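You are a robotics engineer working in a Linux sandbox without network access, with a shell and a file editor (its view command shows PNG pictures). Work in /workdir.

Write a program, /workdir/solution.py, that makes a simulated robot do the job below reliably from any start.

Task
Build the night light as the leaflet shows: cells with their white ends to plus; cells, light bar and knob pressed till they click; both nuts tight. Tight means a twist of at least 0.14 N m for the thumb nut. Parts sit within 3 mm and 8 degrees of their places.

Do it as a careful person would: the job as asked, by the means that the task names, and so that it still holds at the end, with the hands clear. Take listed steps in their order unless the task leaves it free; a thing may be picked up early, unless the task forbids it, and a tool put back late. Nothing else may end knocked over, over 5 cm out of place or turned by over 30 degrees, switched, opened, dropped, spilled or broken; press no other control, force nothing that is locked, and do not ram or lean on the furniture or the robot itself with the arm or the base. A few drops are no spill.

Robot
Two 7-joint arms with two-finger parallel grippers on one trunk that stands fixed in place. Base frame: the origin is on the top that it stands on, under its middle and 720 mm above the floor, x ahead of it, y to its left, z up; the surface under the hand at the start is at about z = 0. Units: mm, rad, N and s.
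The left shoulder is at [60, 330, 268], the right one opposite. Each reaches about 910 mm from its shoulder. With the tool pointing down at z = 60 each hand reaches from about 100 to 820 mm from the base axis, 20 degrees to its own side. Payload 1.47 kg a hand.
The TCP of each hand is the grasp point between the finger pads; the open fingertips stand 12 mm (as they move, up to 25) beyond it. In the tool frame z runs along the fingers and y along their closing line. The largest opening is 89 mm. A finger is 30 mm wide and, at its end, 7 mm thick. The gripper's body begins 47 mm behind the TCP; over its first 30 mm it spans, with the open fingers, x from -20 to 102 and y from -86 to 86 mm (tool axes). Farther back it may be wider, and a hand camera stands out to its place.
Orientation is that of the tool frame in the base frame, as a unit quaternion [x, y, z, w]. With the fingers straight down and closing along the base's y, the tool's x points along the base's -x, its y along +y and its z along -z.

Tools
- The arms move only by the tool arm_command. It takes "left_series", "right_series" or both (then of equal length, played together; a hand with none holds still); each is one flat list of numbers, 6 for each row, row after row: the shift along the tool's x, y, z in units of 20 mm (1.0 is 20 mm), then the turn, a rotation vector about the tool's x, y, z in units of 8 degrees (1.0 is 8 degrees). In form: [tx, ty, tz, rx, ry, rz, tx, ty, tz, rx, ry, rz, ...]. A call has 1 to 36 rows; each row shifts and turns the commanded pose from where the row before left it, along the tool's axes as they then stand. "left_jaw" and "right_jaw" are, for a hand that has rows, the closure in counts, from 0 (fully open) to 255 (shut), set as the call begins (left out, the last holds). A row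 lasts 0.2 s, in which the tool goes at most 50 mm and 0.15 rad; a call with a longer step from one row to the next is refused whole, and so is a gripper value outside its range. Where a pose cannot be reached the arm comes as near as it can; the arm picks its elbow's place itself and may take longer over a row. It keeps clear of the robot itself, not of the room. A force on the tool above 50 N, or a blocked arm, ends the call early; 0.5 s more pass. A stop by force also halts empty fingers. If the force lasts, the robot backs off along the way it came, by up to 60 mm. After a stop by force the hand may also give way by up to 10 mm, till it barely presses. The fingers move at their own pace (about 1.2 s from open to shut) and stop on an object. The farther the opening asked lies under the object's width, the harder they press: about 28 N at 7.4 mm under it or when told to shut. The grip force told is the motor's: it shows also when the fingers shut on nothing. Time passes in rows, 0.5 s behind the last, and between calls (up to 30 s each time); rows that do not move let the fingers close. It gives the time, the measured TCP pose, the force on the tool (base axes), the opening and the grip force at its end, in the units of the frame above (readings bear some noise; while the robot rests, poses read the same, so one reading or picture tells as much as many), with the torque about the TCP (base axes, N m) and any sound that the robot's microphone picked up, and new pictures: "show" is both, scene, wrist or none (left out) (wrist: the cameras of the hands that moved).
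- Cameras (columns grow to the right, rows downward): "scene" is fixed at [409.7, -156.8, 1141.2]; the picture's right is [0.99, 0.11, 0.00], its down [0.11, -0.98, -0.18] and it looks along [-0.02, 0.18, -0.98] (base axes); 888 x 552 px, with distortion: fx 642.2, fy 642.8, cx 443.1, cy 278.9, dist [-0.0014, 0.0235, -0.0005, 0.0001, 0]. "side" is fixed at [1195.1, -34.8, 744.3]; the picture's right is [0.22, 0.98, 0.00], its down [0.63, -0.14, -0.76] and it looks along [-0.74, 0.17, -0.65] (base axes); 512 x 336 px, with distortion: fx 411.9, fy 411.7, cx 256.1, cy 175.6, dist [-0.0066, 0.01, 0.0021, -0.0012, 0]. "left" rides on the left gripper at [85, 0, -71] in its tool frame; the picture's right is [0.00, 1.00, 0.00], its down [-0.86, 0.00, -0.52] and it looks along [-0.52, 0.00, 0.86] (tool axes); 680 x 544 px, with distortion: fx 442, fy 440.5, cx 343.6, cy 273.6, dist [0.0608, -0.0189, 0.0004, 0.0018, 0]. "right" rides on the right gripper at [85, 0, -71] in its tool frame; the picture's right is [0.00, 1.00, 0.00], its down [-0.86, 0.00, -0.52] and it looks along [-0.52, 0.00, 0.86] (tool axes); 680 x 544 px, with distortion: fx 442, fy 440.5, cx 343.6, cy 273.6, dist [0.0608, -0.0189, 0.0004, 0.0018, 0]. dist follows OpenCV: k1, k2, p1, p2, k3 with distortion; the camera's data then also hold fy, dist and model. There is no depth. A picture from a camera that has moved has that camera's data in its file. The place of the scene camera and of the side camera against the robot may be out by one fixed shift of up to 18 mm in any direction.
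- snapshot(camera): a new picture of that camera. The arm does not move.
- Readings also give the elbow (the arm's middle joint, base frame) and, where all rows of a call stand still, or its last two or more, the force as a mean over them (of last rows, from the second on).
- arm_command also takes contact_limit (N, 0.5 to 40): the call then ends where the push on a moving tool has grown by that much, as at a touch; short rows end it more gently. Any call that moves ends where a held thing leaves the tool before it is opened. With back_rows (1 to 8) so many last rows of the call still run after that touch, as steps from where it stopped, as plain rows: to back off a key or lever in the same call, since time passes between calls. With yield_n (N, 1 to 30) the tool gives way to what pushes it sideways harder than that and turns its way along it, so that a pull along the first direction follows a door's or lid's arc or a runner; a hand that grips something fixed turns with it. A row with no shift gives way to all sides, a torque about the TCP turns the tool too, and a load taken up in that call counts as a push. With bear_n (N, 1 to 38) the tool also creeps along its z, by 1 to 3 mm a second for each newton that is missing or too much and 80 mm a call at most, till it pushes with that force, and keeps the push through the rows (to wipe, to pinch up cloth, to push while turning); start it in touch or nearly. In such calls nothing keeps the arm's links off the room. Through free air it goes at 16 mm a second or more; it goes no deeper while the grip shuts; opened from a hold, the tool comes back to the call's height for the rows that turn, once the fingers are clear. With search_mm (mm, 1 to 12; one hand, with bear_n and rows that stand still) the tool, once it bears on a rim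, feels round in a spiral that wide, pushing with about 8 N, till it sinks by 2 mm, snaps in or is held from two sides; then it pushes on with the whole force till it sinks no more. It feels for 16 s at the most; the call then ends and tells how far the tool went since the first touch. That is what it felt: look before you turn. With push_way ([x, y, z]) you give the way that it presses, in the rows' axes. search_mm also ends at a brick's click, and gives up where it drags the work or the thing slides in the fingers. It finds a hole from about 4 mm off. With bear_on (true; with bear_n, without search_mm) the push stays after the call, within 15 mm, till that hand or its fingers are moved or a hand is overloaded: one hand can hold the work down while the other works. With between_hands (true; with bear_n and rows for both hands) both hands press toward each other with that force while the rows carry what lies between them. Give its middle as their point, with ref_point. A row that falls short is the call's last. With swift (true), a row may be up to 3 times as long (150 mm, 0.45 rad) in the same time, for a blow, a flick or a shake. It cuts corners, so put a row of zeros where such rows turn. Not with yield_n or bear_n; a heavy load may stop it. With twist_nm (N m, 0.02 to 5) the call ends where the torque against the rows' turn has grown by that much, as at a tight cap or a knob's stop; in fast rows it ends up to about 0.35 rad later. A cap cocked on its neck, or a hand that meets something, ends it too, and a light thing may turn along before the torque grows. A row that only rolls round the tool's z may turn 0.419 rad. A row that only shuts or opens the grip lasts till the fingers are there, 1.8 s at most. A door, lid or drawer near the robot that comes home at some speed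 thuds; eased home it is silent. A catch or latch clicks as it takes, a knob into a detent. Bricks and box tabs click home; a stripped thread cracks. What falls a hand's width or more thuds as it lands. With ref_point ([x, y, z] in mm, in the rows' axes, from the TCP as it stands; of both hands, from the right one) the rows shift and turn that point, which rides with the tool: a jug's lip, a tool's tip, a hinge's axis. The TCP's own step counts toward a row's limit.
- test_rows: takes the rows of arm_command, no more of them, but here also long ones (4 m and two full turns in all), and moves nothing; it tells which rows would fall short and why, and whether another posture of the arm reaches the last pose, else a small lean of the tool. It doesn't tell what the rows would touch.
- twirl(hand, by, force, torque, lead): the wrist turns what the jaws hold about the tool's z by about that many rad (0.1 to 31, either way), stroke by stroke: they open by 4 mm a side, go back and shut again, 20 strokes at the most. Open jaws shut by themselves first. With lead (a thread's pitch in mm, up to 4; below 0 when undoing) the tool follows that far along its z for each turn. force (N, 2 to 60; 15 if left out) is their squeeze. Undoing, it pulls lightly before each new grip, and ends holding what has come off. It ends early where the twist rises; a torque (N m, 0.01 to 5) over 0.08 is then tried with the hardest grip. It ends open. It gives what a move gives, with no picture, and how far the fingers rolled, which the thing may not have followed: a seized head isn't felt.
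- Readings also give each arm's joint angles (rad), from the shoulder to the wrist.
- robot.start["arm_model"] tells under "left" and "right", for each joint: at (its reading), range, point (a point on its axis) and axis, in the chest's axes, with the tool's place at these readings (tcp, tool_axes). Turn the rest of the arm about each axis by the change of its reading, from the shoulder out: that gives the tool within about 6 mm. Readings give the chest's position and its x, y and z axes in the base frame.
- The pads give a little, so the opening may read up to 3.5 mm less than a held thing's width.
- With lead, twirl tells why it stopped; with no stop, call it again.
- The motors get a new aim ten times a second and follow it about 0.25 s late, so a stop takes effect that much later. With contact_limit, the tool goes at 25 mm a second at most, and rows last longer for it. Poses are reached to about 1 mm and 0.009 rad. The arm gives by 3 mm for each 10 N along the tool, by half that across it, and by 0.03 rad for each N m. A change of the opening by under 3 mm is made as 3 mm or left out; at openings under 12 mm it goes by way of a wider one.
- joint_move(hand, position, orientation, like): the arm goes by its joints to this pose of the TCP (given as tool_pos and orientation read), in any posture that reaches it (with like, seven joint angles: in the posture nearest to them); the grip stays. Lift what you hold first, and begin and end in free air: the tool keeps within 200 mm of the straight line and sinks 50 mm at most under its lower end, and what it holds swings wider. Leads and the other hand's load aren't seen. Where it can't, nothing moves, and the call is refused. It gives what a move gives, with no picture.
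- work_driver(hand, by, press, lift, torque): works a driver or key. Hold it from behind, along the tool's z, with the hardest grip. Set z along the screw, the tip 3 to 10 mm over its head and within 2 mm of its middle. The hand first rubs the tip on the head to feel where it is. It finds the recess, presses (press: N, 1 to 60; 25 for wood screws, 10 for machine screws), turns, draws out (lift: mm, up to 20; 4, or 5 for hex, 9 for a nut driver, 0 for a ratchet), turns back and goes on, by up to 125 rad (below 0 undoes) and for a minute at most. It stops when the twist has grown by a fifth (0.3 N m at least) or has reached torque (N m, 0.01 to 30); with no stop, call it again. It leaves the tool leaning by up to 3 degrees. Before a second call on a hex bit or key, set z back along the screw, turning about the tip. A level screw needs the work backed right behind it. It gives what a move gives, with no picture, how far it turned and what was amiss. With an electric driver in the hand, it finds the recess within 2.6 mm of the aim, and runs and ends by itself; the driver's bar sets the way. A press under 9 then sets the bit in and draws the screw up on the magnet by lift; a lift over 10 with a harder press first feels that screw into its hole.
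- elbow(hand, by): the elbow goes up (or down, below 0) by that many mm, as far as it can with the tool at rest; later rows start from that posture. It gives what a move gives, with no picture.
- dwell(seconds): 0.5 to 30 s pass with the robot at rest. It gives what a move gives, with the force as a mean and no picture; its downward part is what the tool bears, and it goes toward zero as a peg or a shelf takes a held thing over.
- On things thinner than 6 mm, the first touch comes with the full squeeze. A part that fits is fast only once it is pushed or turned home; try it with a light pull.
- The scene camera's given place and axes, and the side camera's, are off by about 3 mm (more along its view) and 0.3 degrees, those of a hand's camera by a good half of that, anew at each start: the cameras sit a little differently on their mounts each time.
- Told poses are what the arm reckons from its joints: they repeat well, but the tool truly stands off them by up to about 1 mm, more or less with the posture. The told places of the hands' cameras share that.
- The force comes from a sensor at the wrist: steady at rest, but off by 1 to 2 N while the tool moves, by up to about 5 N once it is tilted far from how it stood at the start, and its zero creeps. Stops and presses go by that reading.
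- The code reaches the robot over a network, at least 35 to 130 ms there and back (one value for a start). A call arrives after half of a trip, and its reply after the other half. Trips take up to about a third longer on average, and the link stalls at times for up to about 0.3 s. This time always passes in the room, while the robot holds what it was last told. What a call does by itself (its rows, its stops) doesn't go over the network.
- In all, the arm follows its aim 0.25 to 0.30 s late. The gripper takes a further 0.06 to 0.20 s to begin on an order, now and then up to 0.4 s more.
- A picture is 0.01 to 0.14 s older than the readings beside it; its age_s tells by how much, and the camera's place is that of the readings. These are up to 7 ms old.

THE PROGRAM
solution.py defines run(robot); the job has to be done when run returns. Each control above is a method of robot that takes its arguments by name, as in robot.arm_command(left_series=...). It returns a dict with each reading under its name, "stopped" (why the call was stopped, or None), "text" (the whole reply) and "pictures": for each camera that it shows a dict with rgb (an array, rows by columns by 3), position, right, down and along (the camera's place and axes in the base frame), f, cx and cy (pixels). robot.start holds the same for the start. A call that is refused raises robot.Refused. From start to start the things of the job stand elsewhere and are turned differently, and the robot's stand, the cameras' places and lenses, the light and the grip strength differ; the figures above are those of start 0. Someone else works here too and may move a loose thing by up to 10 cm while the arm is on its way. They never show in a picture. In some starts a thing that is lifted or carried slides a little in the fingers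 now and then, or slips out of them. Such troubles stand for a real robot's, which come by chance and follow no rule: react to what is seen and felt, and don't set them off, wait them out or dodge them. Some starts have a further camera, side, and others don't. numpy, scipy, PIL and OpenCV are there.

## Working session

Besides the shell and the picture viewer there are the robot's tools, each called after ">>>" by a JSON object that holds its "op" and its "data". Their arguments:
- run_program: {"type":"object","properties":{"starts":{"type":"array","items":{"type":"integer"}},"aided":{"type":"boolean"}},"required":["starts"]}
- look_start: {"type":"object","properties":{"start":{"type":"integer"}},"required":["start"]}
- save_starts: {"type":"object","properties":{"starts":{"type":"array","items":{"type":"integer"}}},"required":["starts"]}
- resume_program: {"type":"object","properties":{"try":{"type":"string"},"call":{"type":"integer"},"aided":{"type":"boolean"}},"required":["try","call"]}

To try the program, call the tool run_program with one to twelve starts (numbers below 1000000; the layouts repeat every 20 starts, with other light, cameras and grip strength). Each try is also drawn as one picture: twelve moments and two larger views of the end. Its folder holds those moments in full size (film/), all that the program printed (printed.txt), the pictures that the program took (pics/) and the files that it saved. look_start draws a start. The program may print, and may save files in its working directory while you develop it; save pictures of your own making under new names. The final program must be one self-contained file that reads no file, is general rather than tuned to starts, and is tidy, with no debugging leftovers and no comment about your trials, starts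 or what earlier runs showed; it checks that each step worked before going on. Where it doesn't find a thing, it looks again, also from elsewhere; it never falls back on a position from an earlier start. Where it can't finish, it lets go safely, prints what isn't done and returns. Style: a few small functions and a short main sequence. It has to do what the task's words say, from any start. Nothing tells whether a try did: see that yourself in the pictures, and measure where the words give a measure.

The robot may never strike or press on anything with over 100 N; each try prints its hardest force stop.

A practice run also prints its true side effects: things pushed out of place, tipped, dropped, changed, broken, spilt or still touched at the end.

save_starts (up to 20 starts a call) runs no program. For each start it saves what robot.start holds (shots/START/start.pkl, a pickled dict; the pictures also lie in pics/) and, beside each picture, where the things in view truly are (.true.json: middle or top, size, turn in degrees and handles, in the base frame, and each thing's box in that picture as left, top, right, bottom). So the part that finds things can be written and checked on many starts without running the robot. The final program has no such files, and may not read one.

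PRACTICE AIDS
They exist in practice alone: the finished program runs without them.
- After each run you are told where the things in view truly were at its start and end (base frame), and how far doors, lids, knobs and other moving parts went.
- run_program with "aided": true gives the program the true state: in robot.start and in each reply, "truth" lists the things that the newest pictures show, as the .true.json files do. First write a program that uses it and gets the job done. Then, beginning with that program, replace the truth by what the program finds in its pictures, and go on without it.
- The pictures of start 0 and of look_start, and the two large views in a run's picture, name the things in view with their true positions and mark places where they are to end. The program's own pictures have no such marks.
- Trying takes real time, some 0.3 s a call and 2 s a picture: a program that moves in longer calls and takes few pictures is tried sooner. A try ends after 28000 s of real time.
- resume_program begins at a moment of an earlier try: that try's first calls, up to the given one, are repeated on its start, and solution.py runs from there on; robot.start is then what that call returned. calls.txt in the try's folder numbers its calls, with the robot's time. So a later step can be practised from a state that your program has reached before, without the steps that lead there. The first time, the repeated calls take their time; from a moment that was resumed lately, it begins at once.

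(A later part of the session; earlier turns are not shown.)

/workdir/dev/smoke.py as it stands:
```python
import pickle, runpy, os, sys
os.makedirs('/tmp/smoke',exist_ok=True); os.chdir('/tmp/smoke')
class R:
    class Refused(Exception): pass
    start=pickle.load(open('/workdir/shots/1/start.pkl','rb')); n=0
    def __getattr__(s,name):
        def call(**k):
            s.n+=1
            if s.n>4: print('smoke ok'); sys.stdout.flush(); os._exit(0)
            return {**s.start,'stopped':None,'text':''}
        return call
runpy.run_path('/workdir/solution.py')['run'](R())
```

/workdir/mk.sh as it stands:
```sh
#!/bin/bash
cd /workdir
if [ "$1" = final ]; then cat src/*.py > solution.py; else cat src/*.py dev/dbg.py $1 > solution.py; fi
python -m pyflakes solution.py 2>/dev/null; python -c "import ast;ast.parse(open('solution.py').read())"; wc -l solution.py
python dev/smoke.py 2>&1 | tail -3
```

```bash
cd /workdir; for s in 125 129 139; do echo "== $s"; grep -Ev "go [rl] |reach err|touch|push|>> |calibrate" runs/019_start$s/log.txt | awk '/DONE light bar/{f=1} f' | cut -c1-190 | head -42; done
```

```text
== 125
#204 358s === DONE light bar (19 cpu)
#208 366s   refit board n2 0.51 [491.7 -0.2 13.3] yaw 90.1 lean 0.0 | d [1.7 -0.2 -0.7] yaw 90 tilt 0
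#208 366s   refit cover n2 0.80 [367.9 34.5 28.5] yaw 106.1 lean 0.1 | d [0.9 -0.5 -0.5] yaw 106 tilt 0
#208 366s seat? cover inf miss [-133.1 36.4 -9.9]
#208 366s plan cover direct 0.4 right gap 72 grip [0.0 0.0 37.2] z [0.00 -0.00 -1.00] tool z [0.00 -0.00 -1.00]
#214 376s picked cover last look 0.95 [367.9 34.4 28.1] yaw 106.1 lean 0.1 in tool [0.1 0.0 18.7] gap 57.7 F [-1.1 -0.8 3.7]
#220 383s !!! TROUBLE DRILL dropped cover at [470 11 146]
#225 391s   refit board n2 0.52 [490.5 -0.5 13.3] yaw 90.1 lean 0.0 | d [0.5 -0.5 -0.7] yaw 90 tilt 0
#225 391s   refit base n2 0.68 [519.2 -2.3 38.4] yaw 90.1 lean 0.0 | d [0.2 -1.3 -0.6] yaw 90 tilt 0
#229 397s   refit board n2 0.54 [490.8 -3.2 12.7] yaw 90.1 lean 0.0 | d [0.8 -3.2 -1.3] yaw 90 tilt 0
#229 397s   refit base n2 0.66 [519.0 -1.9 38.6] yaw 90.2 lean 0.0 | d [-0.0 -0.9 -0.4] yaw 90 tilt 0
#229 397s   refit cover n2 0.05 [469.2 11.5 27.7] yaw 97.8 lean 0.1 | d [75.2 1.5 -1.3] yaw 87 tilt 180
#229 397s search cover 0.33 [394.1 9.8 28.6] yaw 87.8 lean 0.1 | d [0.1 -0.2 -0.4] yaw 87 tilt 180
#240 416s search cover 0.36 [391.3 9.7 23.9] yaw 90.2 lean 4.9 | d [-2.7 -0.3 -5.1] yaw 87 tilt 180
#244 424s   refit board n2 0.69 [491.0 -1.5 13.3] yaw 90.1 lean 0.0 | d [1.0 -1.5 -0.7] yaw 90 tilt 0
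#244 424s   refit cover n2 0.44 [394.6 10.7 29.0] yaw 87.2 lean 0.0 | d [0.6 0.7 -0.0] yaw 87 tilt 180
#256 443s search cover 0.41 [391.5 10.9 25.6] yaw 89.9 lean 3.8 | d [-2.5 0.9 -3.4] yaw 87 tilt 180
#260 452s   refit board n2 0.76 [490.6 0.5 13.4] yaw 90.0 lean 0.0 | d [0.6 0.5 -0.6] yaw 90 tilt 0
#260 452s   refit cover n2 0.44 [394.3 10.9 28.9] yaw 87.1 lean 0.1 | d [0.3 0.9 -0.1] yaw 87 tilt 180
#274 472s search cover 0.39 [391.9 10.1 24.1] yaw 90.8 lean 7.5 | d [-2.1 0.1 -4.9] yaw 87 tilt 180
#278 479s   refit board n2 0.70 [490.3 0.1 13.4] yaw 90.0 lean 0.0 | d [0.3 0.1 -0.6] yaw 90 tilt 0
#278 479s   refit cover n2 0.42 [394.1 10.8 28.7] yaw 87.1 lean 0.2 | d [0.1 0.8 -0.3] yaw 87 tilt 180
#278 479s !!! TROUBLE the cover was not found
#282 485s   refit board n2 0.66 [489.9 0.2 13.2] yaw 90.0 lean 0.0 | d [-0.1 0.2 -0.8] yaw 90 tilt 0
#282 485s   refit base n2 0.61 [518.6 -0.9 39.2] yaw 90.1 lean 0.0 | d [-0.4 0.1 0.2] yaw 90 tilt 0
#286 491s   refit board n2 0.68 [490.1 -0.1 13.4] yaw 90.0 lean 0.0 | d [0.1 -0.1 -0.6] yaw 90 tilt 0
#286 491s   refit cover n2 0.39 [394.0 10.9 28.7] yaw 87.0 lean 0.3 | d [-0.0 0.9 -0.3] yaw 87 tilt 180
#286 491s search cover 0.23 [392.4 -18.3 28.5] yaw 87.4 lean 0.4 | d [-1.6 -28.3 -0.5] yaw 87 tilt 180
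#298 510s search cover 0.36 [391.3 9.9 24.5] yaw 90.1 lean 5.0 | d [-2.7 -0.1 -4.5] yaw 87 tilt 180
#302 518s   refit board n2 0.76 [491.0 1.3 13.4] yaw 90.3 lean 0.0 | d [1.0 1.3 -0.6] yaw 90 tilt 0
#302 518s   refit cover n2 0.44 [394.5 10.8 29.1] yaw 87.4 lean 0.2 | d [0.5 0.8 0.1] yaw 87 tilt 180
#314 539s search cover 0.40 [391.2 11.1 25.5] yaw 90.0 lean 3.2 | d [-2.8 1.1 -3.5] yaw 87 tilt 180
#318 548s   refit board n2 0.69 [490.9 -0.5 13.5] yaw 90.1 lean 0.0 | d [0.9 -0.5 -0.5] yaw 90 tilt 0
#318 548s   refit cover n2 0.40 [394.5 10.9 28.8] yaw 87.3 lean 0.2 | d [0.5 0.9 -0.2] yaw 87 tilt 180
#332 571s search cover 0.40 [392.2 10.3 24.5] yaw 90.7 lean 8.3 | d [-1.8 0.3 -4.5] yaw 87 tilt 180
#336 580s   refit board n2 0.68 [490.4 -1.5 13.4] yaw 89.9 lean 0.0 | d [0.4 -1.5 -0.6] yaw 90 tilt 0
#336 580s   refit cover n2 0.46 [394.2 10.4 29.2] yaw 87.1 lean 0.4 | d [0.2 0.4 0.2] yaw 87 tilt 180
#336 580s seat? cover inf miss [-106.4 11.4 -10.0]
#336 580s plan cover direct 1.9 left gap 72 grip [-0.0 -0.0 37.2] z [0.00 0.00 -1.00] tool z [-0.01 0.00 -1.00]
#340 587s !!! TROUBLE the cover is not where it was
#346 595s   refit board n2 0.59 [490.2 0.2 13.6] yaw 90.1 lean 0.0 | d [0.2 0.2 -0.4] yaw 90 tilt 0
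#346 595s   refit base n2 0.66 [519.4 -1.1 39.2] yaw 90.1 lean 0.0 | d [0.4 -0.1 0.2] yaw 90 tilt 0
== 129
#427 728s === DONE light bar (14 cpu)
#431 734s   refit board n2 0.59 [490.8 1.8 13.4] yaw 89.9 lean 0.0 | d [0.8 1.8 -0.6] yaw 90 tilt 0
#431 734s   refit cover n2 0.82 [385.5 0.8 29.0] yaw 90.0 lean 0.1 | d [0.5 0.8 -0.0] yaw 90 tilt 0
#431 734s seat? cover inf miss [-117.2 -0.8 -10.1]
#431 734s plan cover direct 0.3 right gap 72 grip [0.0 0.0 37.2] z [0.00 -0.00 -1.00] tool z [-0.00 0.00 -1.00]
#437 745s picked cover last look 0.97 [385.5 0.4 28.8] yaw 90.0 lean 0.0 in tool [-0.1 -0.0 18.2] gap 57.6 F [-0.5 -0.4 0.4]
#442 752s !!! TROUBLE DRILL dropped cover at [454 6 146]
#447 759s   refit board n2 0.66 [490.4 1.2 13.1] yaw 89.9 lean 0.0 | d [0.4 1.2 -0.9] yaw 90 tilt 0
#447 759s   refit base n2 0.72 [520.5 1.4 39.0] yaw 89.9 lean 0.0 | d [0.5 0.4 0.0] yaw 90 tilt 0
#451 765s   refit board n2 0.61 [491.0 1.3 13.2] yaw 90.1 lean 0.0 | d [1.0 1.3 -0.8] yaw 90 tilt 0
#451 765s   refit base n2 0.84 [520.6 1.4 39.1] yaw 89.9 lean 0.0 | d [0.6 0.4 0.1] yaw 90 tilt 0
#451 765s   refit cover n2 0.11 [456.6 0.4 28.9] yaw 94.0 lean 0.1 | d [59.6 -12.6 -0.1] yaw 94 tilt 180
#451 765s search cover 0.46 [397.6 14.0 29.0] yaw 94.0 lean 0.3 | d [0.6 1.0 0.0] yaw 94 tilt 180
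#455 772s   refit board n2 0.71 [490.8 1.6 13.2] yaw 90.1 lean 0.0 | d [0.8 1.6 -0.8] yaw 90 tilt 0
#455 772s   refit cover n2 0.48 [397.4 14.0 29.0] yaw 94.0 lean 0.3 | d [0.4 1.0 -0.0] yaw 94 tilt 180
#455 772s seat? cover inf miss [-105.3 12.5 -10.2]
#455 772s plan cover direct 1.6 right gap 72 grip [0.0 0.0 37.2] z [0.00 -0.00 -1.00] tool z [-0.00 0.00 -1.00]
#461 782s picked cover last look 0.59 [397.6 13.6 28.8] yaw 94.0 lean 0.1 in tool [-0.0 0.0 18.1] gap 57.6 F [-0.2 0.2 -0.1]
#465 788s   held 0.26 in tool [-0.0 0.0 18.1] turn [0.0 -0.0 0.0] [457.5 1.3 117.7] yaw 90.1 lean 0.1 | d [0.5 0.3 -0.3] yaw 90 tilt 180
#465 788s   refit base n1 0.85 [520.8 1.3 39.0] yaw 89.9 lean 0.0 | d [0.8 0.3 0.0] yaw 90 tilt 0
#467 790s   held 0.32 in tool [-0.0 0.0 18.1] turn [0.0 -0.0 0.0] [503.3 1.4 102.0] yaw 89.9 lean 0.1 | d [0.3 0.4 0.0] yaw 90 tilt 180
#467 790s   refit base n2 0.85 [520.8 1.3 39.0] yaw 89.9 lean 0.0 | d [0.8 0.3 0.0] yaw 90 tilt 0
#477 805s   held 0.32 in tool [-0.0 0.0 18.1] turn [0.0 -0.0 0.0] [503.2 1.3 102.3] yaw 89.9 lean 0.1 | d [0.2 0.3 0.3] yaw 90 tilt 180
#477 805s   refit base n2 0.85 [520.8 1.3 39.0] yaw 89.9 lean 0.0 | d [1.8 1.3 0.0] yaw 90 tilt 0
#487 819s   held 0.31 in tool [-0.0 0.0 18.1] turn [0.0 -0.0 0.0] [503.0 1.2 102.2] yaw 89.9 lean 0.1 | d [0.0 0.2 0.2] yaw 90 tilt 180
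#487 819s   refit base n2 0.85 [520.8 1.3 39.0] yaw 89.9 lean 0.0 | d [1.8 1.3 0.0] yaw 90 tilt 0
#497 835s   held 0.31 in tool [-0.0 0.0 18.1] turn [0.0 -0.0 0.0] [503.2 1.2 101.8] yaw 89.9 lean 0.1 | d [0.2 0.2 -0.2] yaw 90 tilt 180
#497 835s   refit base n2 0.85 [520.8 1.3 39.0] yaw 89.9 lean 0.0 | d [2.8 2.3 0.0] yaw 90 tilt 0
#510 852s   held 0.32 in tool [-0.0 0.0 18.1] turn [0.0 -0.0 0.0] [502.7 1.5 102.1] yaw 89.9 lean 0.1 | d [0.7 0.5 0.1] yaw 90 tilt 180
#510 852s   refit base n2 0.85 [520.8 1.3 39.0] yaw 89.9 lean 0.0 | d [1.8 2.3 0.0] yaw 90 tilt 0
#520 866s   held 0.31 in tool [-0.0 0.0 18.1] turn [0.0 -0.0 0.0] [502.9 1.3 101.9] yaw 89.9 lean 0.1 | d [-0.1 0.3 -0.1] yaw 90 tilt 180
#520 866s   refit base n2 0.85 [520.8 1.3 39.0] yaw 89.9 lean 0.0 | d [1.8 2.3 0.0] yaw 90 tilt 0
#533 883s   held 0.32 in tool [-0.0 0.0 18.1] turn [0.0 -0.0 0.0] [502.8 0.9 101.7] yaw 89.9 lean 0.0 | d [0.8 -0.1 -0.3] yaw 90 tilt 180
#533 883s   refit base n2 0.85 [520.8 1.3 39.0] yaw 89.9 lean 0.0 | d [2.8 2.3 0.0] yaw 90 tilt 0
#541 896s !!! TROUBLE the cover does not go in
#547 906s released
#552 913s   refit board n2 0.68 [490.6 1.4 13.2] yaw 89.9 lean 0.0 | d [0.6 1.4 -0.8] yaw 90 tilt 0
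#552 913s   refit base n2 0.71 [519.0 -0.9 39.0] yaw 89.9 lean 0.0 | d [1.0 0.1 -0.0] yaw 90 tilt 0
#556 919s   refit board n2 0.77 [490.6 1.2 13.3] yaw 90.1 lean 0.0 | d [0.6 1.2 -0.7] yaw 90 tilt 0
#556 919s   refit cover n2 0.45 [397.4 15.0 28.7] yaw 94.1 lean 0.2 | d [0.4 1.0 -0.3] yaw 94 tilt 180
#556 919s seat? cover inf miss [-103.7 16.0 -10.3]
#556 919s plan cover direct 1.8 right gap 72 grip [0.0 0.0 37.2] z [0.00 -0.00 -1.00] tool z [-0.00 -0.00 -1.00]
== 139
#184 337s === DONE light bar (10 cpu)
#188 344s   refit board n2 0.56 [490.8 101.0 13.6] yaw 89.7 lean 0.0 | d [0.8 1.0 -0.4] yaw 90 tilt 0
#188 344s   refit base n2 0.43 [520.8 100.9 39.2] yaw 89.8 lean 0.0 | d [0.8 -0.1 0.2] yaw 90 tilt 0
#188 344s   refit cover n2 0.75 [382.0 -52.9 29.0] yaw 30.1 lean 0.5 | d [0.0 0.1 -0.0] yaw 30 tilt 0
#188 344s seat? cover inf miss [-119.5 -154.6 -10.0]
#188 344s plan cover direct 0.2 right gap 72 grip [0.0 0.0 37.2] z [0.00 -0.00 -1.00] tool z [0.00 -0.01 -1.00]
#194 355s picked cover last look 0.90 [381.7 -52.7 29.0] yaw 30.2 lean 0.3 in tool [0.2 0.0 17.9] gap 57.7 F [0.0 -0.1 0.2]
#201 364s !!! TROUBLE DRILL dropped cover at [462 44 146]
#206 372s   refit board n2 0.81 [489.1 101.3 13.4] yaw 89.9 lean 0.0 | d [-0.9 1.3 -0.6] yaw 90 tilt 0
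#206 372s   refit base n2 0.79 [519.0 101.7 39.4] yaw 89.7 lean 0.0 | d [-1.0 0.7 0.4] yaw 90 tilt 0
#210 378s   refit board n2 0.67 [489.5 101.0 13.5] yaw 89.9 lean 0.0 | d [-0.5 1.0 -0.5] yaw 90 tilt 0
#210 378s   refit base n2 0.80 [519.4 101.6 39.3] yaw 89.7 lean 0.0 | d [-0.6 0.6 0.3] yaw 90 tilt 0
#210 378s   refit cover n2 0.05 [462.1 44.1 29.9] yaw 66.2 lean 0.4 | d [46.1 -19.9 -9.1] yaw 104 tilt 90
#210 378s search cover 0.17 [422.4 11.9 24.4] yaw 105.0 lean 14.7 | d [6.4 -52.1 -14.6] yaw 104 tilt 90
#221 395s search cover 0.14 [407.4 62.9 29.2] yaw 103.8 lean 0.2 | d [-8.6 -1.1 -9.8] yaw 104 tilt 90
#233 417s search cover 0.26 [409.5 62.2 38.2] yaw 103.9 lean 7.2 | d [-6.5 -1.8 -0.8] yaw 104 tilt 90
#247 439s search cover 0.25 [410.7 62.8 36.6] yaw 103.7 lean 6.5 | d [-5.3 -1.2 -2.4] yaw 104 tilt 90
#247 439s !!! TROUBLE the cover was not found
#251 446s   refit board n2 0.49 [490.4 100.8 13.1] yaw 89.9 lean 0.0 | d [0.4 0.8 -0.9] yaw 90 tilt 0
#251 446s   refit base n2 0.49 [518.0 99.9 38.6] yaw 89.9 lean 0.0 | d [-2.0 -1.1 -0.4] yaw 90 tilt 0
#255 451s   refit board n2 0.52 [491.1 99.8 12.7] yaw 89.9 lean 0.0 | d [1.1 -0.2 -1.3] yaw 90 tilt 0
#255 451s   refit base n2 0.74 [520.7 100.4 38.6] yaw 89.8 lean 0.0 | d [0.7 -0.6 -0.4] yaw 90 tilt 0
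#255 451s   refit cover n2 0.05 [462.5 43.5 29.9] yaw 65.9 lean 0.4 | d [46.5 -20.5 -9.1] yaw 104 tilt 90
#255 451s search cover 0.14 [417.9 54.4 28.8] yaw 103.7 lean 0.1 | d [1.9 -9.6 -10.2] yaw 104 tilt 90
#267 472s search cover 0.22 [676.5 251.9 19.1] yaw 90.2 lean 2.2 | d [260.5 187.9 -19.9] yaw 104 tilt 90
#279 492s search cover 0.26 [409.5 61.8 38.4] yaw 103.9 lean 7.1 | d [-6.5 -2.2 -0.6] yaw 104 tilt 90
#293 514s search cover 0.25 [410.8 62.8 36.7] yaw 103.6 lean 6.6 | d [-5.2 -1.2 -2.3] yaw 104 tilt 90
#293 514s !!! TROUBLE the cover was not found
#297 521s   refit board n2 0.54 [490.7 99.3 12.8] yaw 90.0 lean 0.0 | d [0.7 -0.7 -1.2] yaw 90 tilt 0
#297 521s   refit base n2 0.63 [520.2 100.5 38.2] yaw 89.7 lean 0.0 | d [0.2 -0.5 -0.8] yaw 90 tilt 0
#301 527s   refit board n2 0.47 [490.2 99.8 12.8] yaw 89.8 lean 0.0 | d [0.2 -0.2 -1.2] yaw 90 tilt 0
#301 527s   refit base n2 0.60 [519.5 99.9 39.0] yaw 89.8 lean 0.0 | d [-0.5 -1.1 -0.0] yaw 90 tilt 0
#301 527s   refit cover n2 0.05 [461.8 41.9 29.8] yaw 65.5 lean 0.4 | d [45.8 -22.1 -9.2] yaw 104 tilt 90
#301 527s search cover 0.30 [313.7 40.5 11.9] yaw 85.2 lean 16.3 | d [-102.3 -23.5 -27.1] yaw 104 tilt 90
#313 548s search cover 0.22 [411.1 60.5 37.3] yaw 103.7 lean 2.7 | d [-4.9 -3.5 -1.7] yaw 104 tilt 90
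#325 567s search cover 0.25 [409.6 62.6 37.6] yaw 104.3 lean 7.3 | d [-6.4 -1.4 -1.4] yaw 104 tilt 90
#339 590s search cover 0.21 [678.0 215.4 20.7] yaw 90.0 lean 7.3 | d [262.0 151.4 -18.3] yaw 104 tilt 90
#339 590s !!! TROUBLE the cover was not found
#343 597s   refit board n2 0.54 [490.7 99.3 12.9] yaw 89.9 lean 0.0 | d [0.7 -0.7 -1.1] yaw 90 tilt 0
#343 597s   refit base n2 0.60 [520.2 100.0 38.2] yaw 89.8 lean 0.0 | d [0.2 -1.0 -0.8] yaw 90 tilt 0
#347 603s   refit board n2 0.43 [490.1 99.5 12.9] yaw 90.0 lean 0.0 | d [0.1 -0.5 -1.1] yaw 90 tilt 0
#347 603s   refit base n2 0.70 [519.9 100.1 38.5] yaw 89.8 lean 0.0 | d [-0.1 -0.9 -0.5] yaw 90 tilt 0
```

```bash
cd /workdir; ./mk.sh
```

```text
1496 solution.py
smoke ok
```

>>> {"op": "run_program", "data": {"starts": [141,142,143,144,145,147,148,150,151,154,155,159], "aided": true}}

```text
start 141: the program ran to its end; ended at 1365 s after 748 calls; force stops 0; side effects: none; picture: runs/020_start141/film.png
truly, at the start (base frame, mm): slotted cover middle [413.0, 87.0, 29.0], turned -100.0 degrees; forest panel middle [580.0, 305.0, 38.0], turned 90.0 degrees; mountain panel middle [495.0, 305.0, 52.0], turned 90.0 degrees; sun panel middle [408.0, 305.0, 68.0], turned 90.0 degrees; battery cell middle [477.0, -242.0, 7.0], turned 126.0 degrees; battery cell middle [529.0, -143.0, 17.0], turned 178.0 degrees; light bar middle [551.0, -51.0, 21.0], turned 162.0 degrees; thumb nut middle [440.0, -145.0, 29.0], turned 90.0 degrees; thumb nut middle [440.0, -80.0, 29.0], turned 90.0 degrees; dimmer knob middle [331.0, -103.0, 18.0], turned 8.0 degrees; night light kit board middle [490.0, 100.0, 14.0], turned 90.0 degrees; night light base middle [520.0, 100.0, 39.0], turned 90.0 degrees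; night light leaflet middle [172.0, -12.0, 133.0], turned 94.0 degrees
truly, at the end (base frame, mm): slotted cover middle [499.0, 101.0, 39.0], turned -91.0 degrees; forest panel middle [513.0, 101.0, 77.0], turned 89.0 degrees; mountain panel middle [499.0, 102.0, 91.0], turned 90.0 degrees; sun panel middle [484.0, 102.0, 108.0], turned 89.0 degrees; battery cell middle [498.0, 71.0, 31.0], turned 89.0 degrees; battery cell middle [499.0, 130.0, 31.0], turned 90.0 degrees; light bar middle [499.0, 101.0, 40.0], turned -91.0 degrees; thumb nut middle [500.0, 185.0, 65.0], turned 115.0 degrees; thumb nut middle [497.0, 17.0, 65.0], turned 88.0 degrees; dimmer knob middle [547.0, 100.0, 31.0], turned 75.0 degrees
the knob was not found

start 142: the program ran to its end; ended at 1319 s after 699 calls; force stops 0; side effects: none; picture: runs/020_start142/film.png
truly, at the start (base frame, mm): slotted cover middle [359.0, 115.0, 29.0], turned -123.0 degrees; forest panel middle [626.0, 88.0, 38.0], turned 45.0 degrees; mountain panel middle [566.0, 148.0, 52.0], turned 45.0 degrees; sun panel middle [505.0, 210.0, 68.0], turned 45.0 degrees; battery cell middle [194.0, -252.0, 7.0], turned -152.0 degrees; battery cell middle [83.0, -167.0, 7.0], turned 137.0 degrees; light bar middle [329.0, -254.0, 20.0], turned -11.0 degrees; thumb nut middle [209.0, -131.0, 29.0], turned 45.0 degrees; thumb nut middle [255.0, -85.0, 29.0], turned 45.0 degrees; dimmer knob middle [425.0, -226.0, 12.0], turned -166.0 degrees; night light leaflet middle [257.0, 278.0, 133.0], turned 44.0 degrees; night light kit board middle [417.0, 7.0, 14.0], turned 45.0 degrees; night light base middle [438.0, -14.0, 39.0], turned 45.0 degrees
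truly, at the end (base frame, mm): slotted cover middle [424.0, 0.0, 39.0], turned -135.0 degrees; forest panel middle [435.0, -10.0, 77.0], turned 45.0 degrees; mountain panel middle [424.0, 0.0, 91.0], turned 45.0 degrees; sun panel middle [414.0, 11.0, 108.0], turned 45.0 degrees; battery cell middle [403.0, -21.0, 31.0], turned 45.0 degrees; battery cell middle [444.0, 21.0, 31.0], turned 45.0 degrees; light bar middle [424.0, 0.0, 40.0], turned 45.0 degrees; thumb nut middle [482.0, 60.0, 65.0], turned 94.0 degrees; thumb nut middle [365.0, -60.0, 65.0], turned 25.0 degrees; dimmer knob middle [458.0, -33.0, 31.0], turned 11.0 degrees; night light leaflet middle [257.0, 278.0, 133.0], turned 44.0 degrees
the cell is not where it was

start 143: the program ran to its end; ended at 393 s after 209 calls; force stops 0; side effects: none; picture: runs/020_start143/film.png
truly, at the start (base frame, mm): slotted cover middle [343.0, 81.0, 29.0], turned 45.0 degrees; forest panel middle [626.0, 88.0, 38.0], turned 45.0 degrees; mountain panel middle [566.0, 148.0, 52.0], turned 45.0 degrees; sun panel middle [505.0, 210.0, 68.0], turned 45.0 degrees; battery cell middle [177.0, -214.0, 7.0], turned 84.0 degrees; battery cell middle [161.0, -85.0, 17.0], turned -24.0 degrees; light bar middle [311.0, -249.0, 20.0], turned -137.0 degrees; thumb nut middle [209.0, -131.0, 29.0], turned 45.0 degrees; thumb nut middle [255.0, -85.0, 29.0], turned 45.0 degrees; dimmer knob middle [496.0, -132.0, 18.0], turned -64.0 degrees; night light base middle [438.0, -14.0, 39.0], turned 45.0 degrees; night light kit board middle [417.0, 7.0, 14.0], turned 45.0 degrees; night light leaflet middle [255.0, 277.0, 133.0], turned 42.0 degrees
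truly, at the end (base frame, mm): slotted cover middle [343.0, 81.0, 29.0], turned 45.0 degrees; forest panel middle [626.0, 88.0, 38.0], turned 45.0 degrees; mountain panel middle [566.0, 149.0, 52.0], turned 45.0 degrees; sun panel middle [505.0, 210.0, 68.0], turned 45.0 degrees; battery cell middle [403.0, -22.0, 31.0], turned 45.0 degrees; battery cell middle [445.0, 20.0, 31.0], turned 45.0 degrees; light bar middle [389.0, -136.0, 17.0], turned -58.0 degrees; thumb nut middle [209.0, -131.0, 29.0], turned 45.0 degrees; thumb nut middle [255.0, -85.0, 29.0], turned 45.0 degrees; dimmer knob middle [496.0, -132.0, 18.0], turned -64.0 degrees; night light leaflet middle [255.0, 277.0, 133.0], turned 42.0 degrees
the cell is not where it was
the light bar slipped out of the fingers
no grip was found for the light bar
no grip was found for the light bar
no grip was found for the light bar
no grip was found for the light bar
no grip was found for the light bar
the light bar could not be put in its place; not done: light bar, cover, thumb nut, thumb nut, knob, forest panel, mountain panel, sun panel

start 144: the program ran to its end; ended at 1568 s after 834 calls; force stops 0; side effects: none; picture: runs/020_start144/film.png
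truly, at the start (base frame, mm): slotted cover middle [347.0, 105.0, 29.0], turned -138.0 degrees; forest panel middle [626.0, 88.0, 38.0], turned 45.0 degrees; mountain panel middle [566.0, 148.0, 52.0], turned 45.0 degrees; sun panel middle [505.0, 210.0, 68.0], turned 45.0 degrees; battery cell middle [167.0, -295.0, 7.0], turned 137.0 degrees; battery cell middle [167.0, -179.0, 14.0], turned -131.0 degrees; light bar middle [373.0, -149.0, 18.0], turned -57.0 degrees; thumb nut middle [209.0, -131.0, 29.0], turned 45.0 degrees; thumb nut middle [255.0, -85.0, 29.0], turned 45.0 degrees; dimmer knob middle [246.0, 17.0, 18.0], turned 43.0 degrees; night light base middle [438.0, -14.0, 39.0], turned 45.0 degrees; night light kit board middle [417.0, 7.0, 14.0], turned 45.0 degrees; night light leaflet middle [271.0, 297.0, 133.0], turned 46.0 degrees
truly, at the end (base frame, mm): slotted cover middle [425.0, 0.0, 39.0], turned -136.0 degrees; forest panel middle [435.0, -11.0, 77.0], turned 44.0 degrees; mountain panel middle [425.0, 0.0, 91.0], turned 44.0 degrees; sun panel middle [414.0, 11.0, 108.0], turned 44.0 degrees; battery cell middle [403.0, -21.0, 31.0], turned 44.0 degrees; battery cell middle [445.0, 20.0, 31.0], turned 44.0 degrees; light bar middle [424.0, 0.0, 40.0], turned 44.0 degrees; thumb nut middle [484.0, 59.0, 65.0], turned 87.0 degrees; thumb nut middle [364.0, -59.0, 65.0], turned 63.0 degrees; dimmer knob middle [458.0, -34.0, 31.0], turned -75.0 degrees; night light leaflet middle [271.0, 297.0, 133.0], turned 46.0 degrees
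no clear way was found
no clear way was found
no clear way was found
no grip was found for the knob
no grip was found for the knob
no grip was found for the knob
no grip was found for the knob

start 145: the program ran to its end; ended at 1371 s after 715 calls; force stops 0; side effects: none; picture: runs/020_start145/film.png
truly, at the start (base frame, mm): slotted cover middle [367.0, 35.0, 29.0], turned 106.0 degrees; forest panel middle [580.0, 205.0, 38.0], turned 90.0 degrees; mountain panel middle [495.0, 205.0, 52.0], turned 90.0 degrees; sun panel middle [410.0, 205.0, 68.0], turned 90.0 degrees; battery cell middle [527.0, -338.0, 7.0], turned -25.0 degrees; battery cell middle [380.0, -164.0, 17.0], turned -35.0 degrees; light bar middle [535.0, -162.0, 19.0], turned -169.0 degrees; thumb nut middle [440.0, -245.0, 29.0], turned 90.0 degrees; thumb nut middle [440.0, -180.0, 29.0], turned 90.0 degrees; dimmer knob middle [663.0, -213.0, 11.0], turned -98.0 degrees; night light leaflet middle [181.0, -31.0, 133.0], turned 94.0 degrees; night light kit board middle [490.0, 0.0, 14.0], turned 90.0 degrees; night light base middle [520.0, 0.0, 39.0], turned 90.0 degrees
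truly, at the end (base frame, mm): slotted cover middle [501.0, 1.0, 39.0], turned 89.0 degrees; forest panel middle [516.0, 1.0, 77.0], turned 89.0 degrees; mountain panel middle [501.0, 1.0, 91.0], turned 89.0 degrees; sun panel middle [486.0, 2.0, 108.0], turned 89.0 degrees; battery cell middle [500.0, -29.0, 31.0], turned 89.0 degrees; battery cell middle [501.0, 30.0, 31.0], turned 89.0 degrees; light bar middle [501.0, 1.0, 40.0], turned 89.0 degrees; thumb nut middle [499.0, -83.0, 65.0], turned 119.0 degrees; thumb nut middle [502.0, 85.0, 65.0], turned 106.0 degrees; dimmer knob middle [549.0, 0.0, 31.0], turned -97.0 degrees
the cell slipped out of the fingers
the thumb nut slipped out of the fingers

start 147: the program ran to its end; ended at 1209 s after 658 calls; force stops 0; side effects: none; picture: runs/020_start147/film.png
truly, at the start (base frame, mm): slotted cover middle [374.0, -31.0, 29.0], turned 68.0 degrees; forest panel middle [580.0, 205.0, 38.0], turned 90.0 degrees; mountain panel middle [495.0, 205.0, 52.0], turned 90.0 degrees; sun panel middle [408.0, 205.0, 68.0], turned 90.0 degrees; battery cell middle [468.0, -343.0, 7.0], turned -154.0 degrees; battery cell middle [365.0, -216.0, 17.0], turned -77.0 degrees; light bar middle [613.0, -155.0, 18.0], turned -86.0 degrees; thumb nut middle [440.0, -245.0, 29.0], turned 90.0 degrees; thumb nut middle [440.0, -180.0, 29.0], turned 90.0 degrees; dimmer knob middle [553.0, -208.0, 18.0], turned -80.0 degrees; night light base middle [520.0, 0.0, 39.0], turned 90.0 degrees; night light kit board middle [490.0, 0.0, 14.0], turned 90.0 degrees; night light leaflet middle [176.0, -37.0, 133.0], turned 89.0 degrees
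truly, at the end (base frame, mm): slotted cover middle [501.0, -2.0, 39.0], turned 90.0 degrees; forest panel middle [516.0, -2.0, 77.0], turned 90.0 degrees; mountain panel middle [501.0, -2.0, 91.0], turned 91.0 degrees; sun panel middle [486.0, -2.0, 108.0], turned 90.0 degrees; battery cell middle [501.0, -32.0, 31.0], turned 91.0 degrees; battery cell middle [501.0, 27.0, 31.0], turned 90.0 degrees; light bar middle [501.0, -2.0, 40.0], turned -90.0 degrees; thumb nut middle [502.0, -86.0, 65.0], turned 114.0 degrees; thumb nut middle [501.0, 82.0, 65.0], turned 105.0 degrees; dimmer knob middle [549.0, -1.0, 31.0], turned -80.0 degrees

start 148: the program ran to its end; ended at 1411 s after 773 calls; force stops 0; side effects: none; picture: runs/020_start148/film.png
truly, at the start (base frame, mm): slotted cover middle [385.0, 100.0, 29.0], turned 90.0 degrees; forest panel middle [580.0, 305.0, 38.0], turned 90.0 degrees; mountain panel middle [495.0, 305.0, 52.0], turned 90.0 degrees; sun panel middle [408.0, 305.0, 68.0], turned 90.0 degrees; battery cell middle [527.0, -157.0, 17.0], turned 111.0 degrees; battery cell middle [352.0, -101.0, 17.0], turned 140.0 degrees; light bar middle [644.0, 115.0, 17.0], turned 93.0 degrees; thumb nut middle [440.0, -145.0, 29.0], turned 90.0 degrees; thumb nut middle [440.0, -80.0, 29.0], turned 90.0 degrees; dimmer knob middle [316.0, 193.0, 11.0], turned -91.0 degrees; night light leaflet middle [171.0, 5.0, 133.0], turned 92.0 degrees; night light kit board middle [490.0, 100.0, 14.0], turned 90.0 degrees; night light base middle [520.0, 100.0, 39.0], turned 90.0 degrees
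truly, at the end (base frame, mm): slotted cover middle [499.0, 105.0, 39.0], turned 89.0 degrees; forest panel middle [514.0, 104.0, 77.0], turned 89.0 degrees; mountain panel middle [499.0, 104.0, 91.0], turned 89.0 degrees; sun panel middle [484.0, 104.0, 108.0], turned 89.0 degrees; battery cell middle [499.0, 74.0, 31.0], turned 90.0 degrees; battery cell middle [500.0, 133.0, 31.0], turned 89.0 degrees; light bar middle [499.0, 104.0, 40.0], turned -91.0 degrees; thumb nut middle [498.0, 20.0, 65.0], turned 114.0 degrees; thumb nut middle [501.0, 188.0, 65.0], turned 111.0 degrees; dimmer knob middle [547.0, 104.0, 31.0], turned 84.0 degrees
the cell is not where it was

start 150: the program ran to its end; ended at 1072 s after 556 calls; force stops 0; side effects: none; picture: runs/020_start150/film.png
truly, at the start (base frame, mm): slotted cover middle [540.0, -64.0, 29.0], turned -126.0 degrees; forest panel middle [661.0, 124.0, 38.0], turned 45.0 degrees; mountain panel middle [601.0, 184.0, 52.0], turned 45.0 degrees; sun panel middle [540.0, 245.0, 68.0], turned 45.0 degrees; battery cell middle [256.0, -174.0, 17.0], turned 23.0 degrees; battery cell middle [323.0, 188.0, 7.0], turned 70.0 degrees; light bar middle [442.0, -169.0, 17.0], turned 145.0 degrees; thumb nut middle [244.0, -95.0, 29.0], turned 45.0 degrees; thumb nut middle [290.0, -49.0, 29.0], turned 45.0 degrees; dimmer knob middle [375.0, 34.0, 18.0], turned -96.0 degrees; night light leaflet middle [213.0, 234.0, 133.0], turned 47.0 degrees
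truly, at the end (base frame, mm): slotted cover middle [459.0, 33.0, 39.0], turned -136.0 degrees; forest panel middle [661.0, 124.0, 38.0], turned 45.0 degrees; mountain panel middle [601.0, 184.0, 52.0], turned 45.0 degrees; sun panel middle [541.0, 244.0, 68.0], turned 45.0 degrees; battery cell middle [479.0, 52.0, 31.0], turned 44.0 degrees; battery cell middle [437.0, 11.0, 31.0], turned 44.0 degrees; light bar middle [459.0, 32.0, 40.0], turned -136.0 degrees; thumb nut middle [417.0, 49.0, 20.0], turned -46.0 degrees; thumb nut middle [399.0, -27.0, 65.0], turned 36.0 degrees; dimmer knob middle [440.0, 78.0, 18.0], turned -105.0 degrees; night light leaflet middle [213.0, 234.0, 133.0], turned 47.0 degrees
the cell slipped out of the fingers
the thumb nut slipped out of the fingers
the thumb nut was not found
the thumb nut was not found
no grip was found for the thumb nut
no grip was found for the thumb nut
no grip was found for the thumb nut
the thumb nut could not be put in its place; not done: thumb nut, knob, forest panel, mountain panel, sun panel

start 151: the program ran to its end; ended at 1281 s after 655 calls; force stops 0; side effects: none; picture: runs/020_start151/film.png
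truly, at the start (base frame, mm): slotted cover middle [385.0, 100.0, 29.0], turned 90.0 degrees; forest panel middle [580.0, 305.0, 38.0], turned 90.0 degrees; mountain panel middle [495.0, 305.0, 52.0], turned 90.0 degrees; sun panel middle [408.0, 305.0, 68.0], turned 90.0 degrees; battery cell middle [488.0, -215.0, 7.0], turned 176.0 degrees; battery cell middle [573.0, -111.0, 17.0], turned -116.0 degrees; light bar middle [638.0, -187.0, 12.0], turned -178.0 degrees; thumb nut middle [440.0, -145.0, 29.0], turned 90.0 degrees; thumb nut middle [440.0, -80.0, 29.0], turned 90.0 degrees; dimmer knob middle [378.0, -215.0, 8.0], turned -162.0 degrees; night light kit board middle [490.0, 100.0, 14.0], turned 90.0 degrees; night light base middle [520.0, 100.0, 39.0], turned 90.0 degrees; night light leaflet middle [195.0, 58.0, 133.0], turned 91.0 degrees
truly, at the end (base frame, mm): slotted cover middle [500.0, 102.0, 39.0], turned 89.0 degrees; forest panel middle [515.0, 102.0, 77.0], turned 89.0 degrees; mountain panel middle [500.0, 102.0, 91.0], turned -91.0 degrees; sun panel middle [485.0, 103.0, 108.0], turned 89.0 degrees; battery cell middle [499.0, 71.0, 31.0], turned 89.0 degrees; battery cell middle [500.0, 130.0, 31.0], turned 89.0 degrees; light bar middle [500.0, 101.0, 40.0], turned -91.0 degrees; thumb nut middle [501.0, 185.0, 65.0], turned 123.0 degrees; thumb nut middle [498.0, 17.0, 65.0], turned 96.0 degrees; dimmer knob middle [548.0, 101.0, 31.0], turned -85.0 degrees
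the mountain panel slipped out of the fingers

start 154: the program ran to its end; ended at 7 s after 3 calls; force stops 0; side effects: none; picture: runs/020_start154/film.png
truly, at the start (base frame, mm): slotted cover middle [331.0, 57.0, 29.0], turned 63.0 degrees; forest panel middle [626.0, 88.0, 38.0], turned 45.0 degrees; mountain panel middle [566.0, 148.0, 52.0], turned 45.0 degrees; sun panel middle [505.0, 210.0, 68.0], turned 45.0 degrees; battery cell middle [183.0, -212.0, 12.0], turned 25.0 degrees; battery cell middle [148.0, -199.0, 7.0], turned -4.0 degrees; light bar middle [396.0, -183.0, 17.0], turned -63.0 degrees; thumb nut middle [209.0, -131.0, 29.0], turned 45.0 degrees; thumb nut middle [255.0, -85.0, 29.0], turned 45.0 degrees; dimmer knob middle [101.0, -63.0, 11.0], turned -136.0 degrees; night light base middle [438.0, -14.0, 39.0], turned 45.0 degrees; night light kit board middle [417.0, 7.0, 14.0], turned 45.0 degrees; night light leaflet middle [294.0, 316.0, 133.0], turned 51.0 degrees
truly, at the end (base frame, mm): slotted cover middle [331.0, 57.0, 29.0], turned 63.0 degrees; forest panel middle [626.0, 88.0, 38.0], turned 45.0 degrees; mountain panel middle [566.0, 148.0, 52.0], turned 45.0 degrees; sun panel middle [505.0, 210.0, 68.0], turned 45.0 degrees; battery cell middle [183.0, -212.0, 12.0], turned 25.0 degrees; battery cell middle [148.0, -199.0, 7.0], turned -4.0 degrees; light bar middle [396.0, -183.0, 17.0], turned -63.0 degrees; thumb nut middle [209.0, -131.0, 29.0], turned 45.0 degrees; thumb nut middle [255.0, -85.0, 29.0], turned 45.0 degrees; dimmer knob middle [101.0, -63.0, 11.0], turned -136.0 degrees; night light leaflet middle [294.0, 316.0, 133.0], turned 51.0 degrees
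no clear way was found; not done: cell, cell, light bar, cover, thumb nut, thumb nut, knob, forest panel, mountain panel, sun panel
no clear way was found

start 155: the program ran to its end; ended at 1317 s after 637 calls; force stops 0; side effects: none; picture: runs/020_start155/film.png
truly, at the start (base frame, mm): slotted cover middle [356.0, 98.0, 29.0], turned 75.0 degrees; forest panel middle [626.0, 88.0, 38.0], turned 45.0 degrees; mountain panel middle [566.0, 148.0, 52.0], turned 45.0 degrees; sun panel middle [505.0, 210.0, 68.0], turned 45.0 degrees; battery cell middle [200.0, -216.0, 14.0], turned -149.0 degrees; battery cell middle [441.0, -225.0, 12.0], turned -25.0 degrees; light bar middle [282.0, -294.0, 7.0], turned -44.0 degrees; thumb nut middle [209.0, -131.0, 29.0], turned 45.0 degrees; thumb nut middle [255.0, -85.0, 29.0], turned 45.0 degrees; dimmer knob middle [209.0, 38.0, 13.0], turned -39.0 degrees; night light base middle [438.0, -14.0, 39.0], turned 45.0 degrees; night light kit board middle [417.0, 7.0, 14.0], turned 45.0 degrees; night light leaflet middle [218.0, 235.0, 133.0], turned 46.0 degrees
truly, at the end (base frame, mm): slotted cover middle [423.0, -1.0, 39.0], turned 46.0 degrees; forest panel middle [626.0, 88.0, 38.0], turned 45.0 degrees; mountain panel middle [566.0, 148.0, 52.0], turned 45.0 degrees; sun panel middle [505.0, 209.0, 68.0], turned 45.0 degrees; battery cell middle [443.0, 20.0, 31.0], turned 45.0 degrees; battery cell middle [402.0, -22.0, 31.0], turned 45.0 degrees; light bar middle [423.0, 0.0, 40.0], turned -135.0 degrees; thumb nut middle [482.0, 59.0, 65.0], turned 72.0 degrees; thumb nut middle [364.0, -60.0, 65.0], turned 63.0 degrees; dimmer knob middle [457.0, -34.0, 32.0], turned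 31.0 degrees; night light leaflet middle [218.0, 235.0, 133.0], turned 46.0 degrees
the light bar was not caught
the light bar was not caught
no grip was found for the knob
no grip was found for the knob
no grip was found for the knob
no grip was found for the knob
no grip was found for the knob
no grip was found for the knob
the knob could not be put in its place; not done: knob, forest panel, mountain panel, sun panel

start 159: the program ran to its end; ended at 1216 s after 635 calls; force stops 0; side effects: none; picture: runs/020_start159/film.png
truly, at the start (base frame, mm): slotted cover middle [382.0, 75.0, 29.0], turned 67.0 degrees; forest panel middle [580.0, 305.0, 38.0], turned 90.0 degrees; mountain panel middle [495.0, 305.0, 52.0], turned 90.0 degrees; sun panel middle [408.0, 305.0, 68.0], turned 90.0 degrees; battery cell middle [536.0, -238.0, 7.0], turned -1.0 degrees; battery cell middle [356.0, -122.0, 17.0], turned 80.0 degrees; light bar middle [584.0, -152.0, 20.0], turned -25.0 degrees; thumb nut middle [440.0, -145.0, 29.0], turned 90.0 degrees; thumb nut middle [440.0, -80.0, 29.0], turned 90.0 degrees; dimmer knob middle [640.0, -56.0, 18.0], turned -38.0 degrees; night light base middle [520.0, 100.0, 39.0], turned 90.0 degrees; night light kit board middle [490.0, 100.0, 14.0], turned 90.0 degrees; night light leaflet middle [190.0, 43.0, 133.0], turned 86.0 degrees
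truly, at the end (base frame, mm): slotted cover middle [499.0, 103.0, 39.0], turned 89.0 degrees; forest panel middle [514.0, 103.0, 77.0], turned 89.0 degrees; mountain panel middle [499.0, 103.0, 91.0], turned 89.0 degrees; sun panel middle [484.0, 104.0, 108.0], turned 89.0 degrees; battery cell middle [499.0, 73.0, 31.0], turned 89.0 degrees; battery cell middle [500.0, 132.0, 31.0], turned 89.0 degrees; light bar middle [499.0, 103.0, 40.0], turned 89.0 degrees; thumb nut middle [501.0, 187.0, 65.0], turned 129.0 degrees; thumb nut middle [498.0, 19.0, 65.0], turned 92.0 degrees; dimmer knob middle [547.0, 102.0, 31.0], turned 2.0 degrees
the light bar slipped out of the fingers
```

```bash
cd /workdir; cat > tr.sh <<'EOF'
#!/bin/bash
# tr.sh RUN_START from_pattern nlines
grep -Ev "${4:-go [rl] |reach err|touch|push|roll|>> |calibrate|refit board}" runs/$1/log.txt | awk -v p="$2" '$0~p{f=1} f' | cut -c1-200 | head -${3:-30}
EOF
chmod +x tr.sh; echo == 154; cat runs/020_start154/log.txt; echo == 143; ./tr.sh 020_start143 "plan light bar" 16; echo == 155; ./tr.sh 020_start155 "plan light bar" 14; ./tr.sh 020_start155 "plan knob" 36
```

```text
== 154
#3 8s    go l [260 470 420] q [0.6 -1.0 -0.5 2.0 -0.4 2.0 0.7] links 37
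#3 8s !!! TROUBLE no clear way was found
#3 8s !!! TROUBLE no clear way was found
#3 8s END real 6 cpu 1
== 143
#156 275s plan light bar direct 3.6 left gap 49 grip [30.0 -0.0 30.1] z [0.00 0.00 -1.00] tool z [0.14 0.15 -0.98]
#162 288s picked light bar last look 0.89 [311.1 -248.4 19.4] yaw 42.7 lean 11.2 in tool [29.7 -0.0 22.9] gap 35.8 F [-0.1 0.1 0.0]
#166 294s !!! TROUBLE the light bar slipped out of the fingers
#171 302s   refit light bar n2 0.85 [388.1 -135.6 16.3] yaw 121.8 lean 22.3 | d [-0.9 0.4 -0.7] yaw -58 tilt 22
#171 302s   refit base n2 0.73 [437.7 -13.2 38.1] yaw 44.8 lean 0.0 | d [0.7 0.8 -0.9] yaw 45 tilt 0
#175 310s   refit base n2 0.74 [437.8 -13.4 37.8] yaw 44.8 lean 0.0 | d [0.8 0.6 -1.2] yaw 45 tilt 0
#175 310s   refit light bar n2 0.83 [388.4 -135.5 16.5] yaw 121.8 lean 22.5 | d [-0.6 0.5 -0.5] yaw -58 tilt 22
#175 310s seat? light bar inf miss [-36.7 -134.9 -22.7]
#175 310s plan light bar direct inf 
#175 310s plan light bar detour inf 
#175 310s plan light bar detour inf 
#175 310s !!! TROUBLE no grip was found for the light bar
#179 321s   refit light bar n2 0.74 [387.1 -135.5 16.3] yaw 121.8 lean 21.3 | d [-1.9 0.5 -0.7] yaw -58 tilt 22
#179 321s   refit base n2 0.65 [437.1 -13.0 38.3] yaw 44.9 lean 0.0 | d [0.1 1.0 -0.7] yaw 45 tilt 0
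#183 327s   refit base n2 0.76 [437.6 -13.2 38.2] yaw 44.7 lean 0.0 | d [0.6 0.8 -0.8] yaw 45 tilt 0
#183 327s   refit light bar n2 0.89 [388.1 -135.3 16.6] yaw 121.7 lean 22.2 | d [-0.9 0.7 -0.4] yaw -58 tilt 22
== 155
#124 220s plan light bar direct inf 
#124 220s plan light bar detour 9.5 left gap 49 grip [46.8 -3.6 35.1] z [0.15 0.20 -0.97] tool z [0.02 0.23 -0.97]
#124 220s plan light bar detour 9.5 left gap 49 grip [46.8 -3.6 35.1] z [0.15 0.20 -0.97] tool z [0.02 0.23 -0.97]
#138 249s !!! TROUBLE the light bar was not caught
#144 258s   refit base n2 0.58 [438.7 -12.1 38.1] yaw 45.3 lean 0.0 | d [-0.3 0.9 -0.9] yaw 45 tilt 0
#148 266s   refit light bar n2 0.10 [284.5 -295.9 9.5] yaw 131.2 lean 32.0 | d [12.5 17.1 2.5] yaw -37 tilt 22
#148 266s search light bar 0.77 [272.5 -312.7 7.7] yaw -36.6 lean 22.8 | d [0.5 0.3 0.7] yaw -37 tilt 22
#152 274s   refit light bar n2 0.75 [272.5 -313.3 7.1] yaw -36.4 lean 22.8 | d [0.5 -0.3 0.1] yaw -37 tilt 22
#152 274s seat? light bar inf miss [-153.5 -313.9 -32.4]
#152 274s plan light bar direct 12.4 left gap 43 grip [-27.4 6.4 29.3] z [-0.14 -0.39 -0.91] tool z [-0.12 0.08 -0.99]
#152 274s plan light bar detour 7.2 left gap 49 grip [47.2 -6.4 32.3] z [0.14 0.39 -0.91] tool z [-0.12 0.08 -0.99]
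#152 274s plan light bar detour 7.1 left gap 49 grip [-47.2 6.4 32.3] z [-0.14 -0.39 -0.91] tool z [-0.12 0.08 -0.99]
#160 294s !!! TROUBLE the light bar was not caught
#166 304s   refit base n2 0.57 [438.9 -12.1 38.7] yaw 45.2 lean 0.0 | d [-0.1 0.9 -0.3] yaw 45 tilt 0
#497 1002s plan knob direct inf 
#497 1002s plan knob detour 4.1 left gap 34 grip [5.4 0.0 30.1] z [-0.56 -0.00 -0.83] tool z [0.02 -0.02 -1.00] (3 cpu)
#497 1002s plan knob detour 4.1 left gap 34 grip [5.4 0.0 30.1] z [-0.56 -0.00 -0.83] tool z [0.02 -0.02 -1.00] (3 cpu)
#503 1022s picked knob last look 0.69 [208.6 38.3 12.1] yaw -41.8 lean 35.8 in tool [8.0 0.0 20.7] gap 20.8 F [0.0 0.2 0.5]
#512 1038s released
#517 1046s   refit knob n2 0.82 [341.7 54.6 16.9] yaw 25.9 lean 1.0 | d [0.7 -0.4 -1.1] yaw 32 tilt 0
#517 1046s seat? knob inf miss [-115.9 88.2 -12.9]
#517 1046s plan knob direct 0.4 left gap 34 grip [0.0 0.0 30.3] z [0.00 -0.00 -1.00] tool z [-0.00 -0.02 -1.00]
#523 1057s picked knob last look 0.85 [341.8 54.7 16.9] yaw -102.7 lean 1.0 in tool [-0.2 -0.0 21.8] gap 20.8 F [0.1 0.1 0.1]
#529 1065s   held 0.61 in tool [-0.2 -0.1 21.7] turn [-0.0 -0.0 0.0] [488.7 -1.1 71.0] yaw -44.3 lean 0.3 | d [0.7 -0.1 -1.0] yaw 31 tilt 1
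#529 1065s   refit base n1 0.61 [436.1 -13.2 38.5] yaw 46.0 lean 0.0 | d [0.1 -0.2 -0.5] yaw 45 tilt 0
#531 1067s   held 0.17 in tool [-0.2 -0.1 21.7] turn [-0.0 -0.0 0.0] [457.3 -33.8 55.5] yaw -44.1 lean 0.1 | d [0.3 0.2 -1.5] yaw 31 tilt 1
#531 1067s   refit base n2 0.65 [435.8 -12.8 38.2] yaw 45.8 lean 0.0 | d [-0.2 0.2 -0.8] yaw 45 tilt 0
#538 1077s released
#543 1084s   refit base n2 0.71 [436.2 -13.5 38.8] yaw 45.8 lean 0.0 | d [0.2 -0.5 -0.2] yaw 45 tilt 0
#543 1084s   refit knob n2 0.37 [457.8 -34.2 30.7] yaw 42.7 lean 2.0 | d [0.8 -0.2 -1.3] yaw 31 tilt 0
#547 1091s   refit knob n2 0.48 [457.9 -34.3 30.3] yaw 45.2 lean 3.4 | d [0.9 -0.3 -1.7] yaw 31 tilt 0
#547 1091s   refit base n2 0.70 [436.9 -13.5 39.7] yaw 45.9 lean 0.0 | d [0.9 -0.5 0.7] yaw 45 tilt 0
#551 1098s   refit base n2 0.81 [436.3 -13.1 38.6] yaw 45.8 lean 0.0 | d [0.3 -0.1 -0.4] yaw 45 tilt 0
#551 1098s   refit knob n2 0.43 [457.7 -34.1 31.1] yaw 144.3 lean 1.9 | d [0.7 -0.1 -0.9] yaw 31 tilt 0
#551 1098s search knob 0.43 [457.8 -34.1 31.0] yaw -0.4 lean 1.8 | d [0.8 -0.1 -1.0] yaw 31 tilt 0
#555 1104s   refit base n2 0.81 [436.2 -13.2 38.7] yaw 45.8 lean 0.0 | d [0.2 -0.2 -0.3] yaw 45 tilt 0
#555 1104s   refit knob n2 0.41 [457.7 -34.2 31.3] yaw -0.0 lean 2.7 | d [0.7 -0.2 -0.7] yaw 31 tilt 0
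#567 1122s search knob 0.72 [352.9 -55.1 21.4] yaw 41.1 lean 85.4 | d [-104.1 -21.1 -10.6] yaw 31 tilt 0
#572 1131s   refit base n2 0.73 [436.0 -12.9 38.6] yaw 45.6 lean 0.0 | d [-0.0 0.1 -0.4] yaw 45 tilt 0
#572 1131s   refit knob n2 0.54 [352.8 -54.2 21.4] yaw 40.8 lean 85.0 | d [-104.2 -20.2 -10.6] yaw 31 tilt 0
#576 1137s   refit knob n4 0.56 [354.7 -52.6 18.3] yaw -133.2 lean 5.1 | d [-102.3 -18.6 -13.7] yaw 31 tilt 0
#576 1137s seat? knob inf miss [-102.8 -18.6 -12.4]
#576 1137s plan knob direct inf 
#576 1137s plan knob detour inf  (6 cpu)
#576 1137s plan knob detour inf  (6 cpu)
#576 1137s !!! TROUBLE no grip was found for the knob
#580 1156s   refit knob n2 0.60 [351.0 -50.1 18.4] yaw 16.4 lean 8.6 | d [-106.0 -16.1 -13.6] yaw 31 tilt 0
#580 1156s   refit base n2 0.73 [436.3 -13.3 37.6] yaw 45.8 lean 0.0 | d [0.3 -0.3 -1.4] yaw 45 tilt 0
#584 1162s   refit base n2 0.71 [436.3 -13.2 38.2] yaw 45.7 lean 0.0 | d [0.3 -0.2 -0.8] yaw 45 tilt 0
#584 1162s   refit knob n2 0.55 [349.3 -51.9 19.3] yaw -140.6 lean 96.5 | d [-107.7 -17.9 -12.7] yaw 31 tilt 0
```

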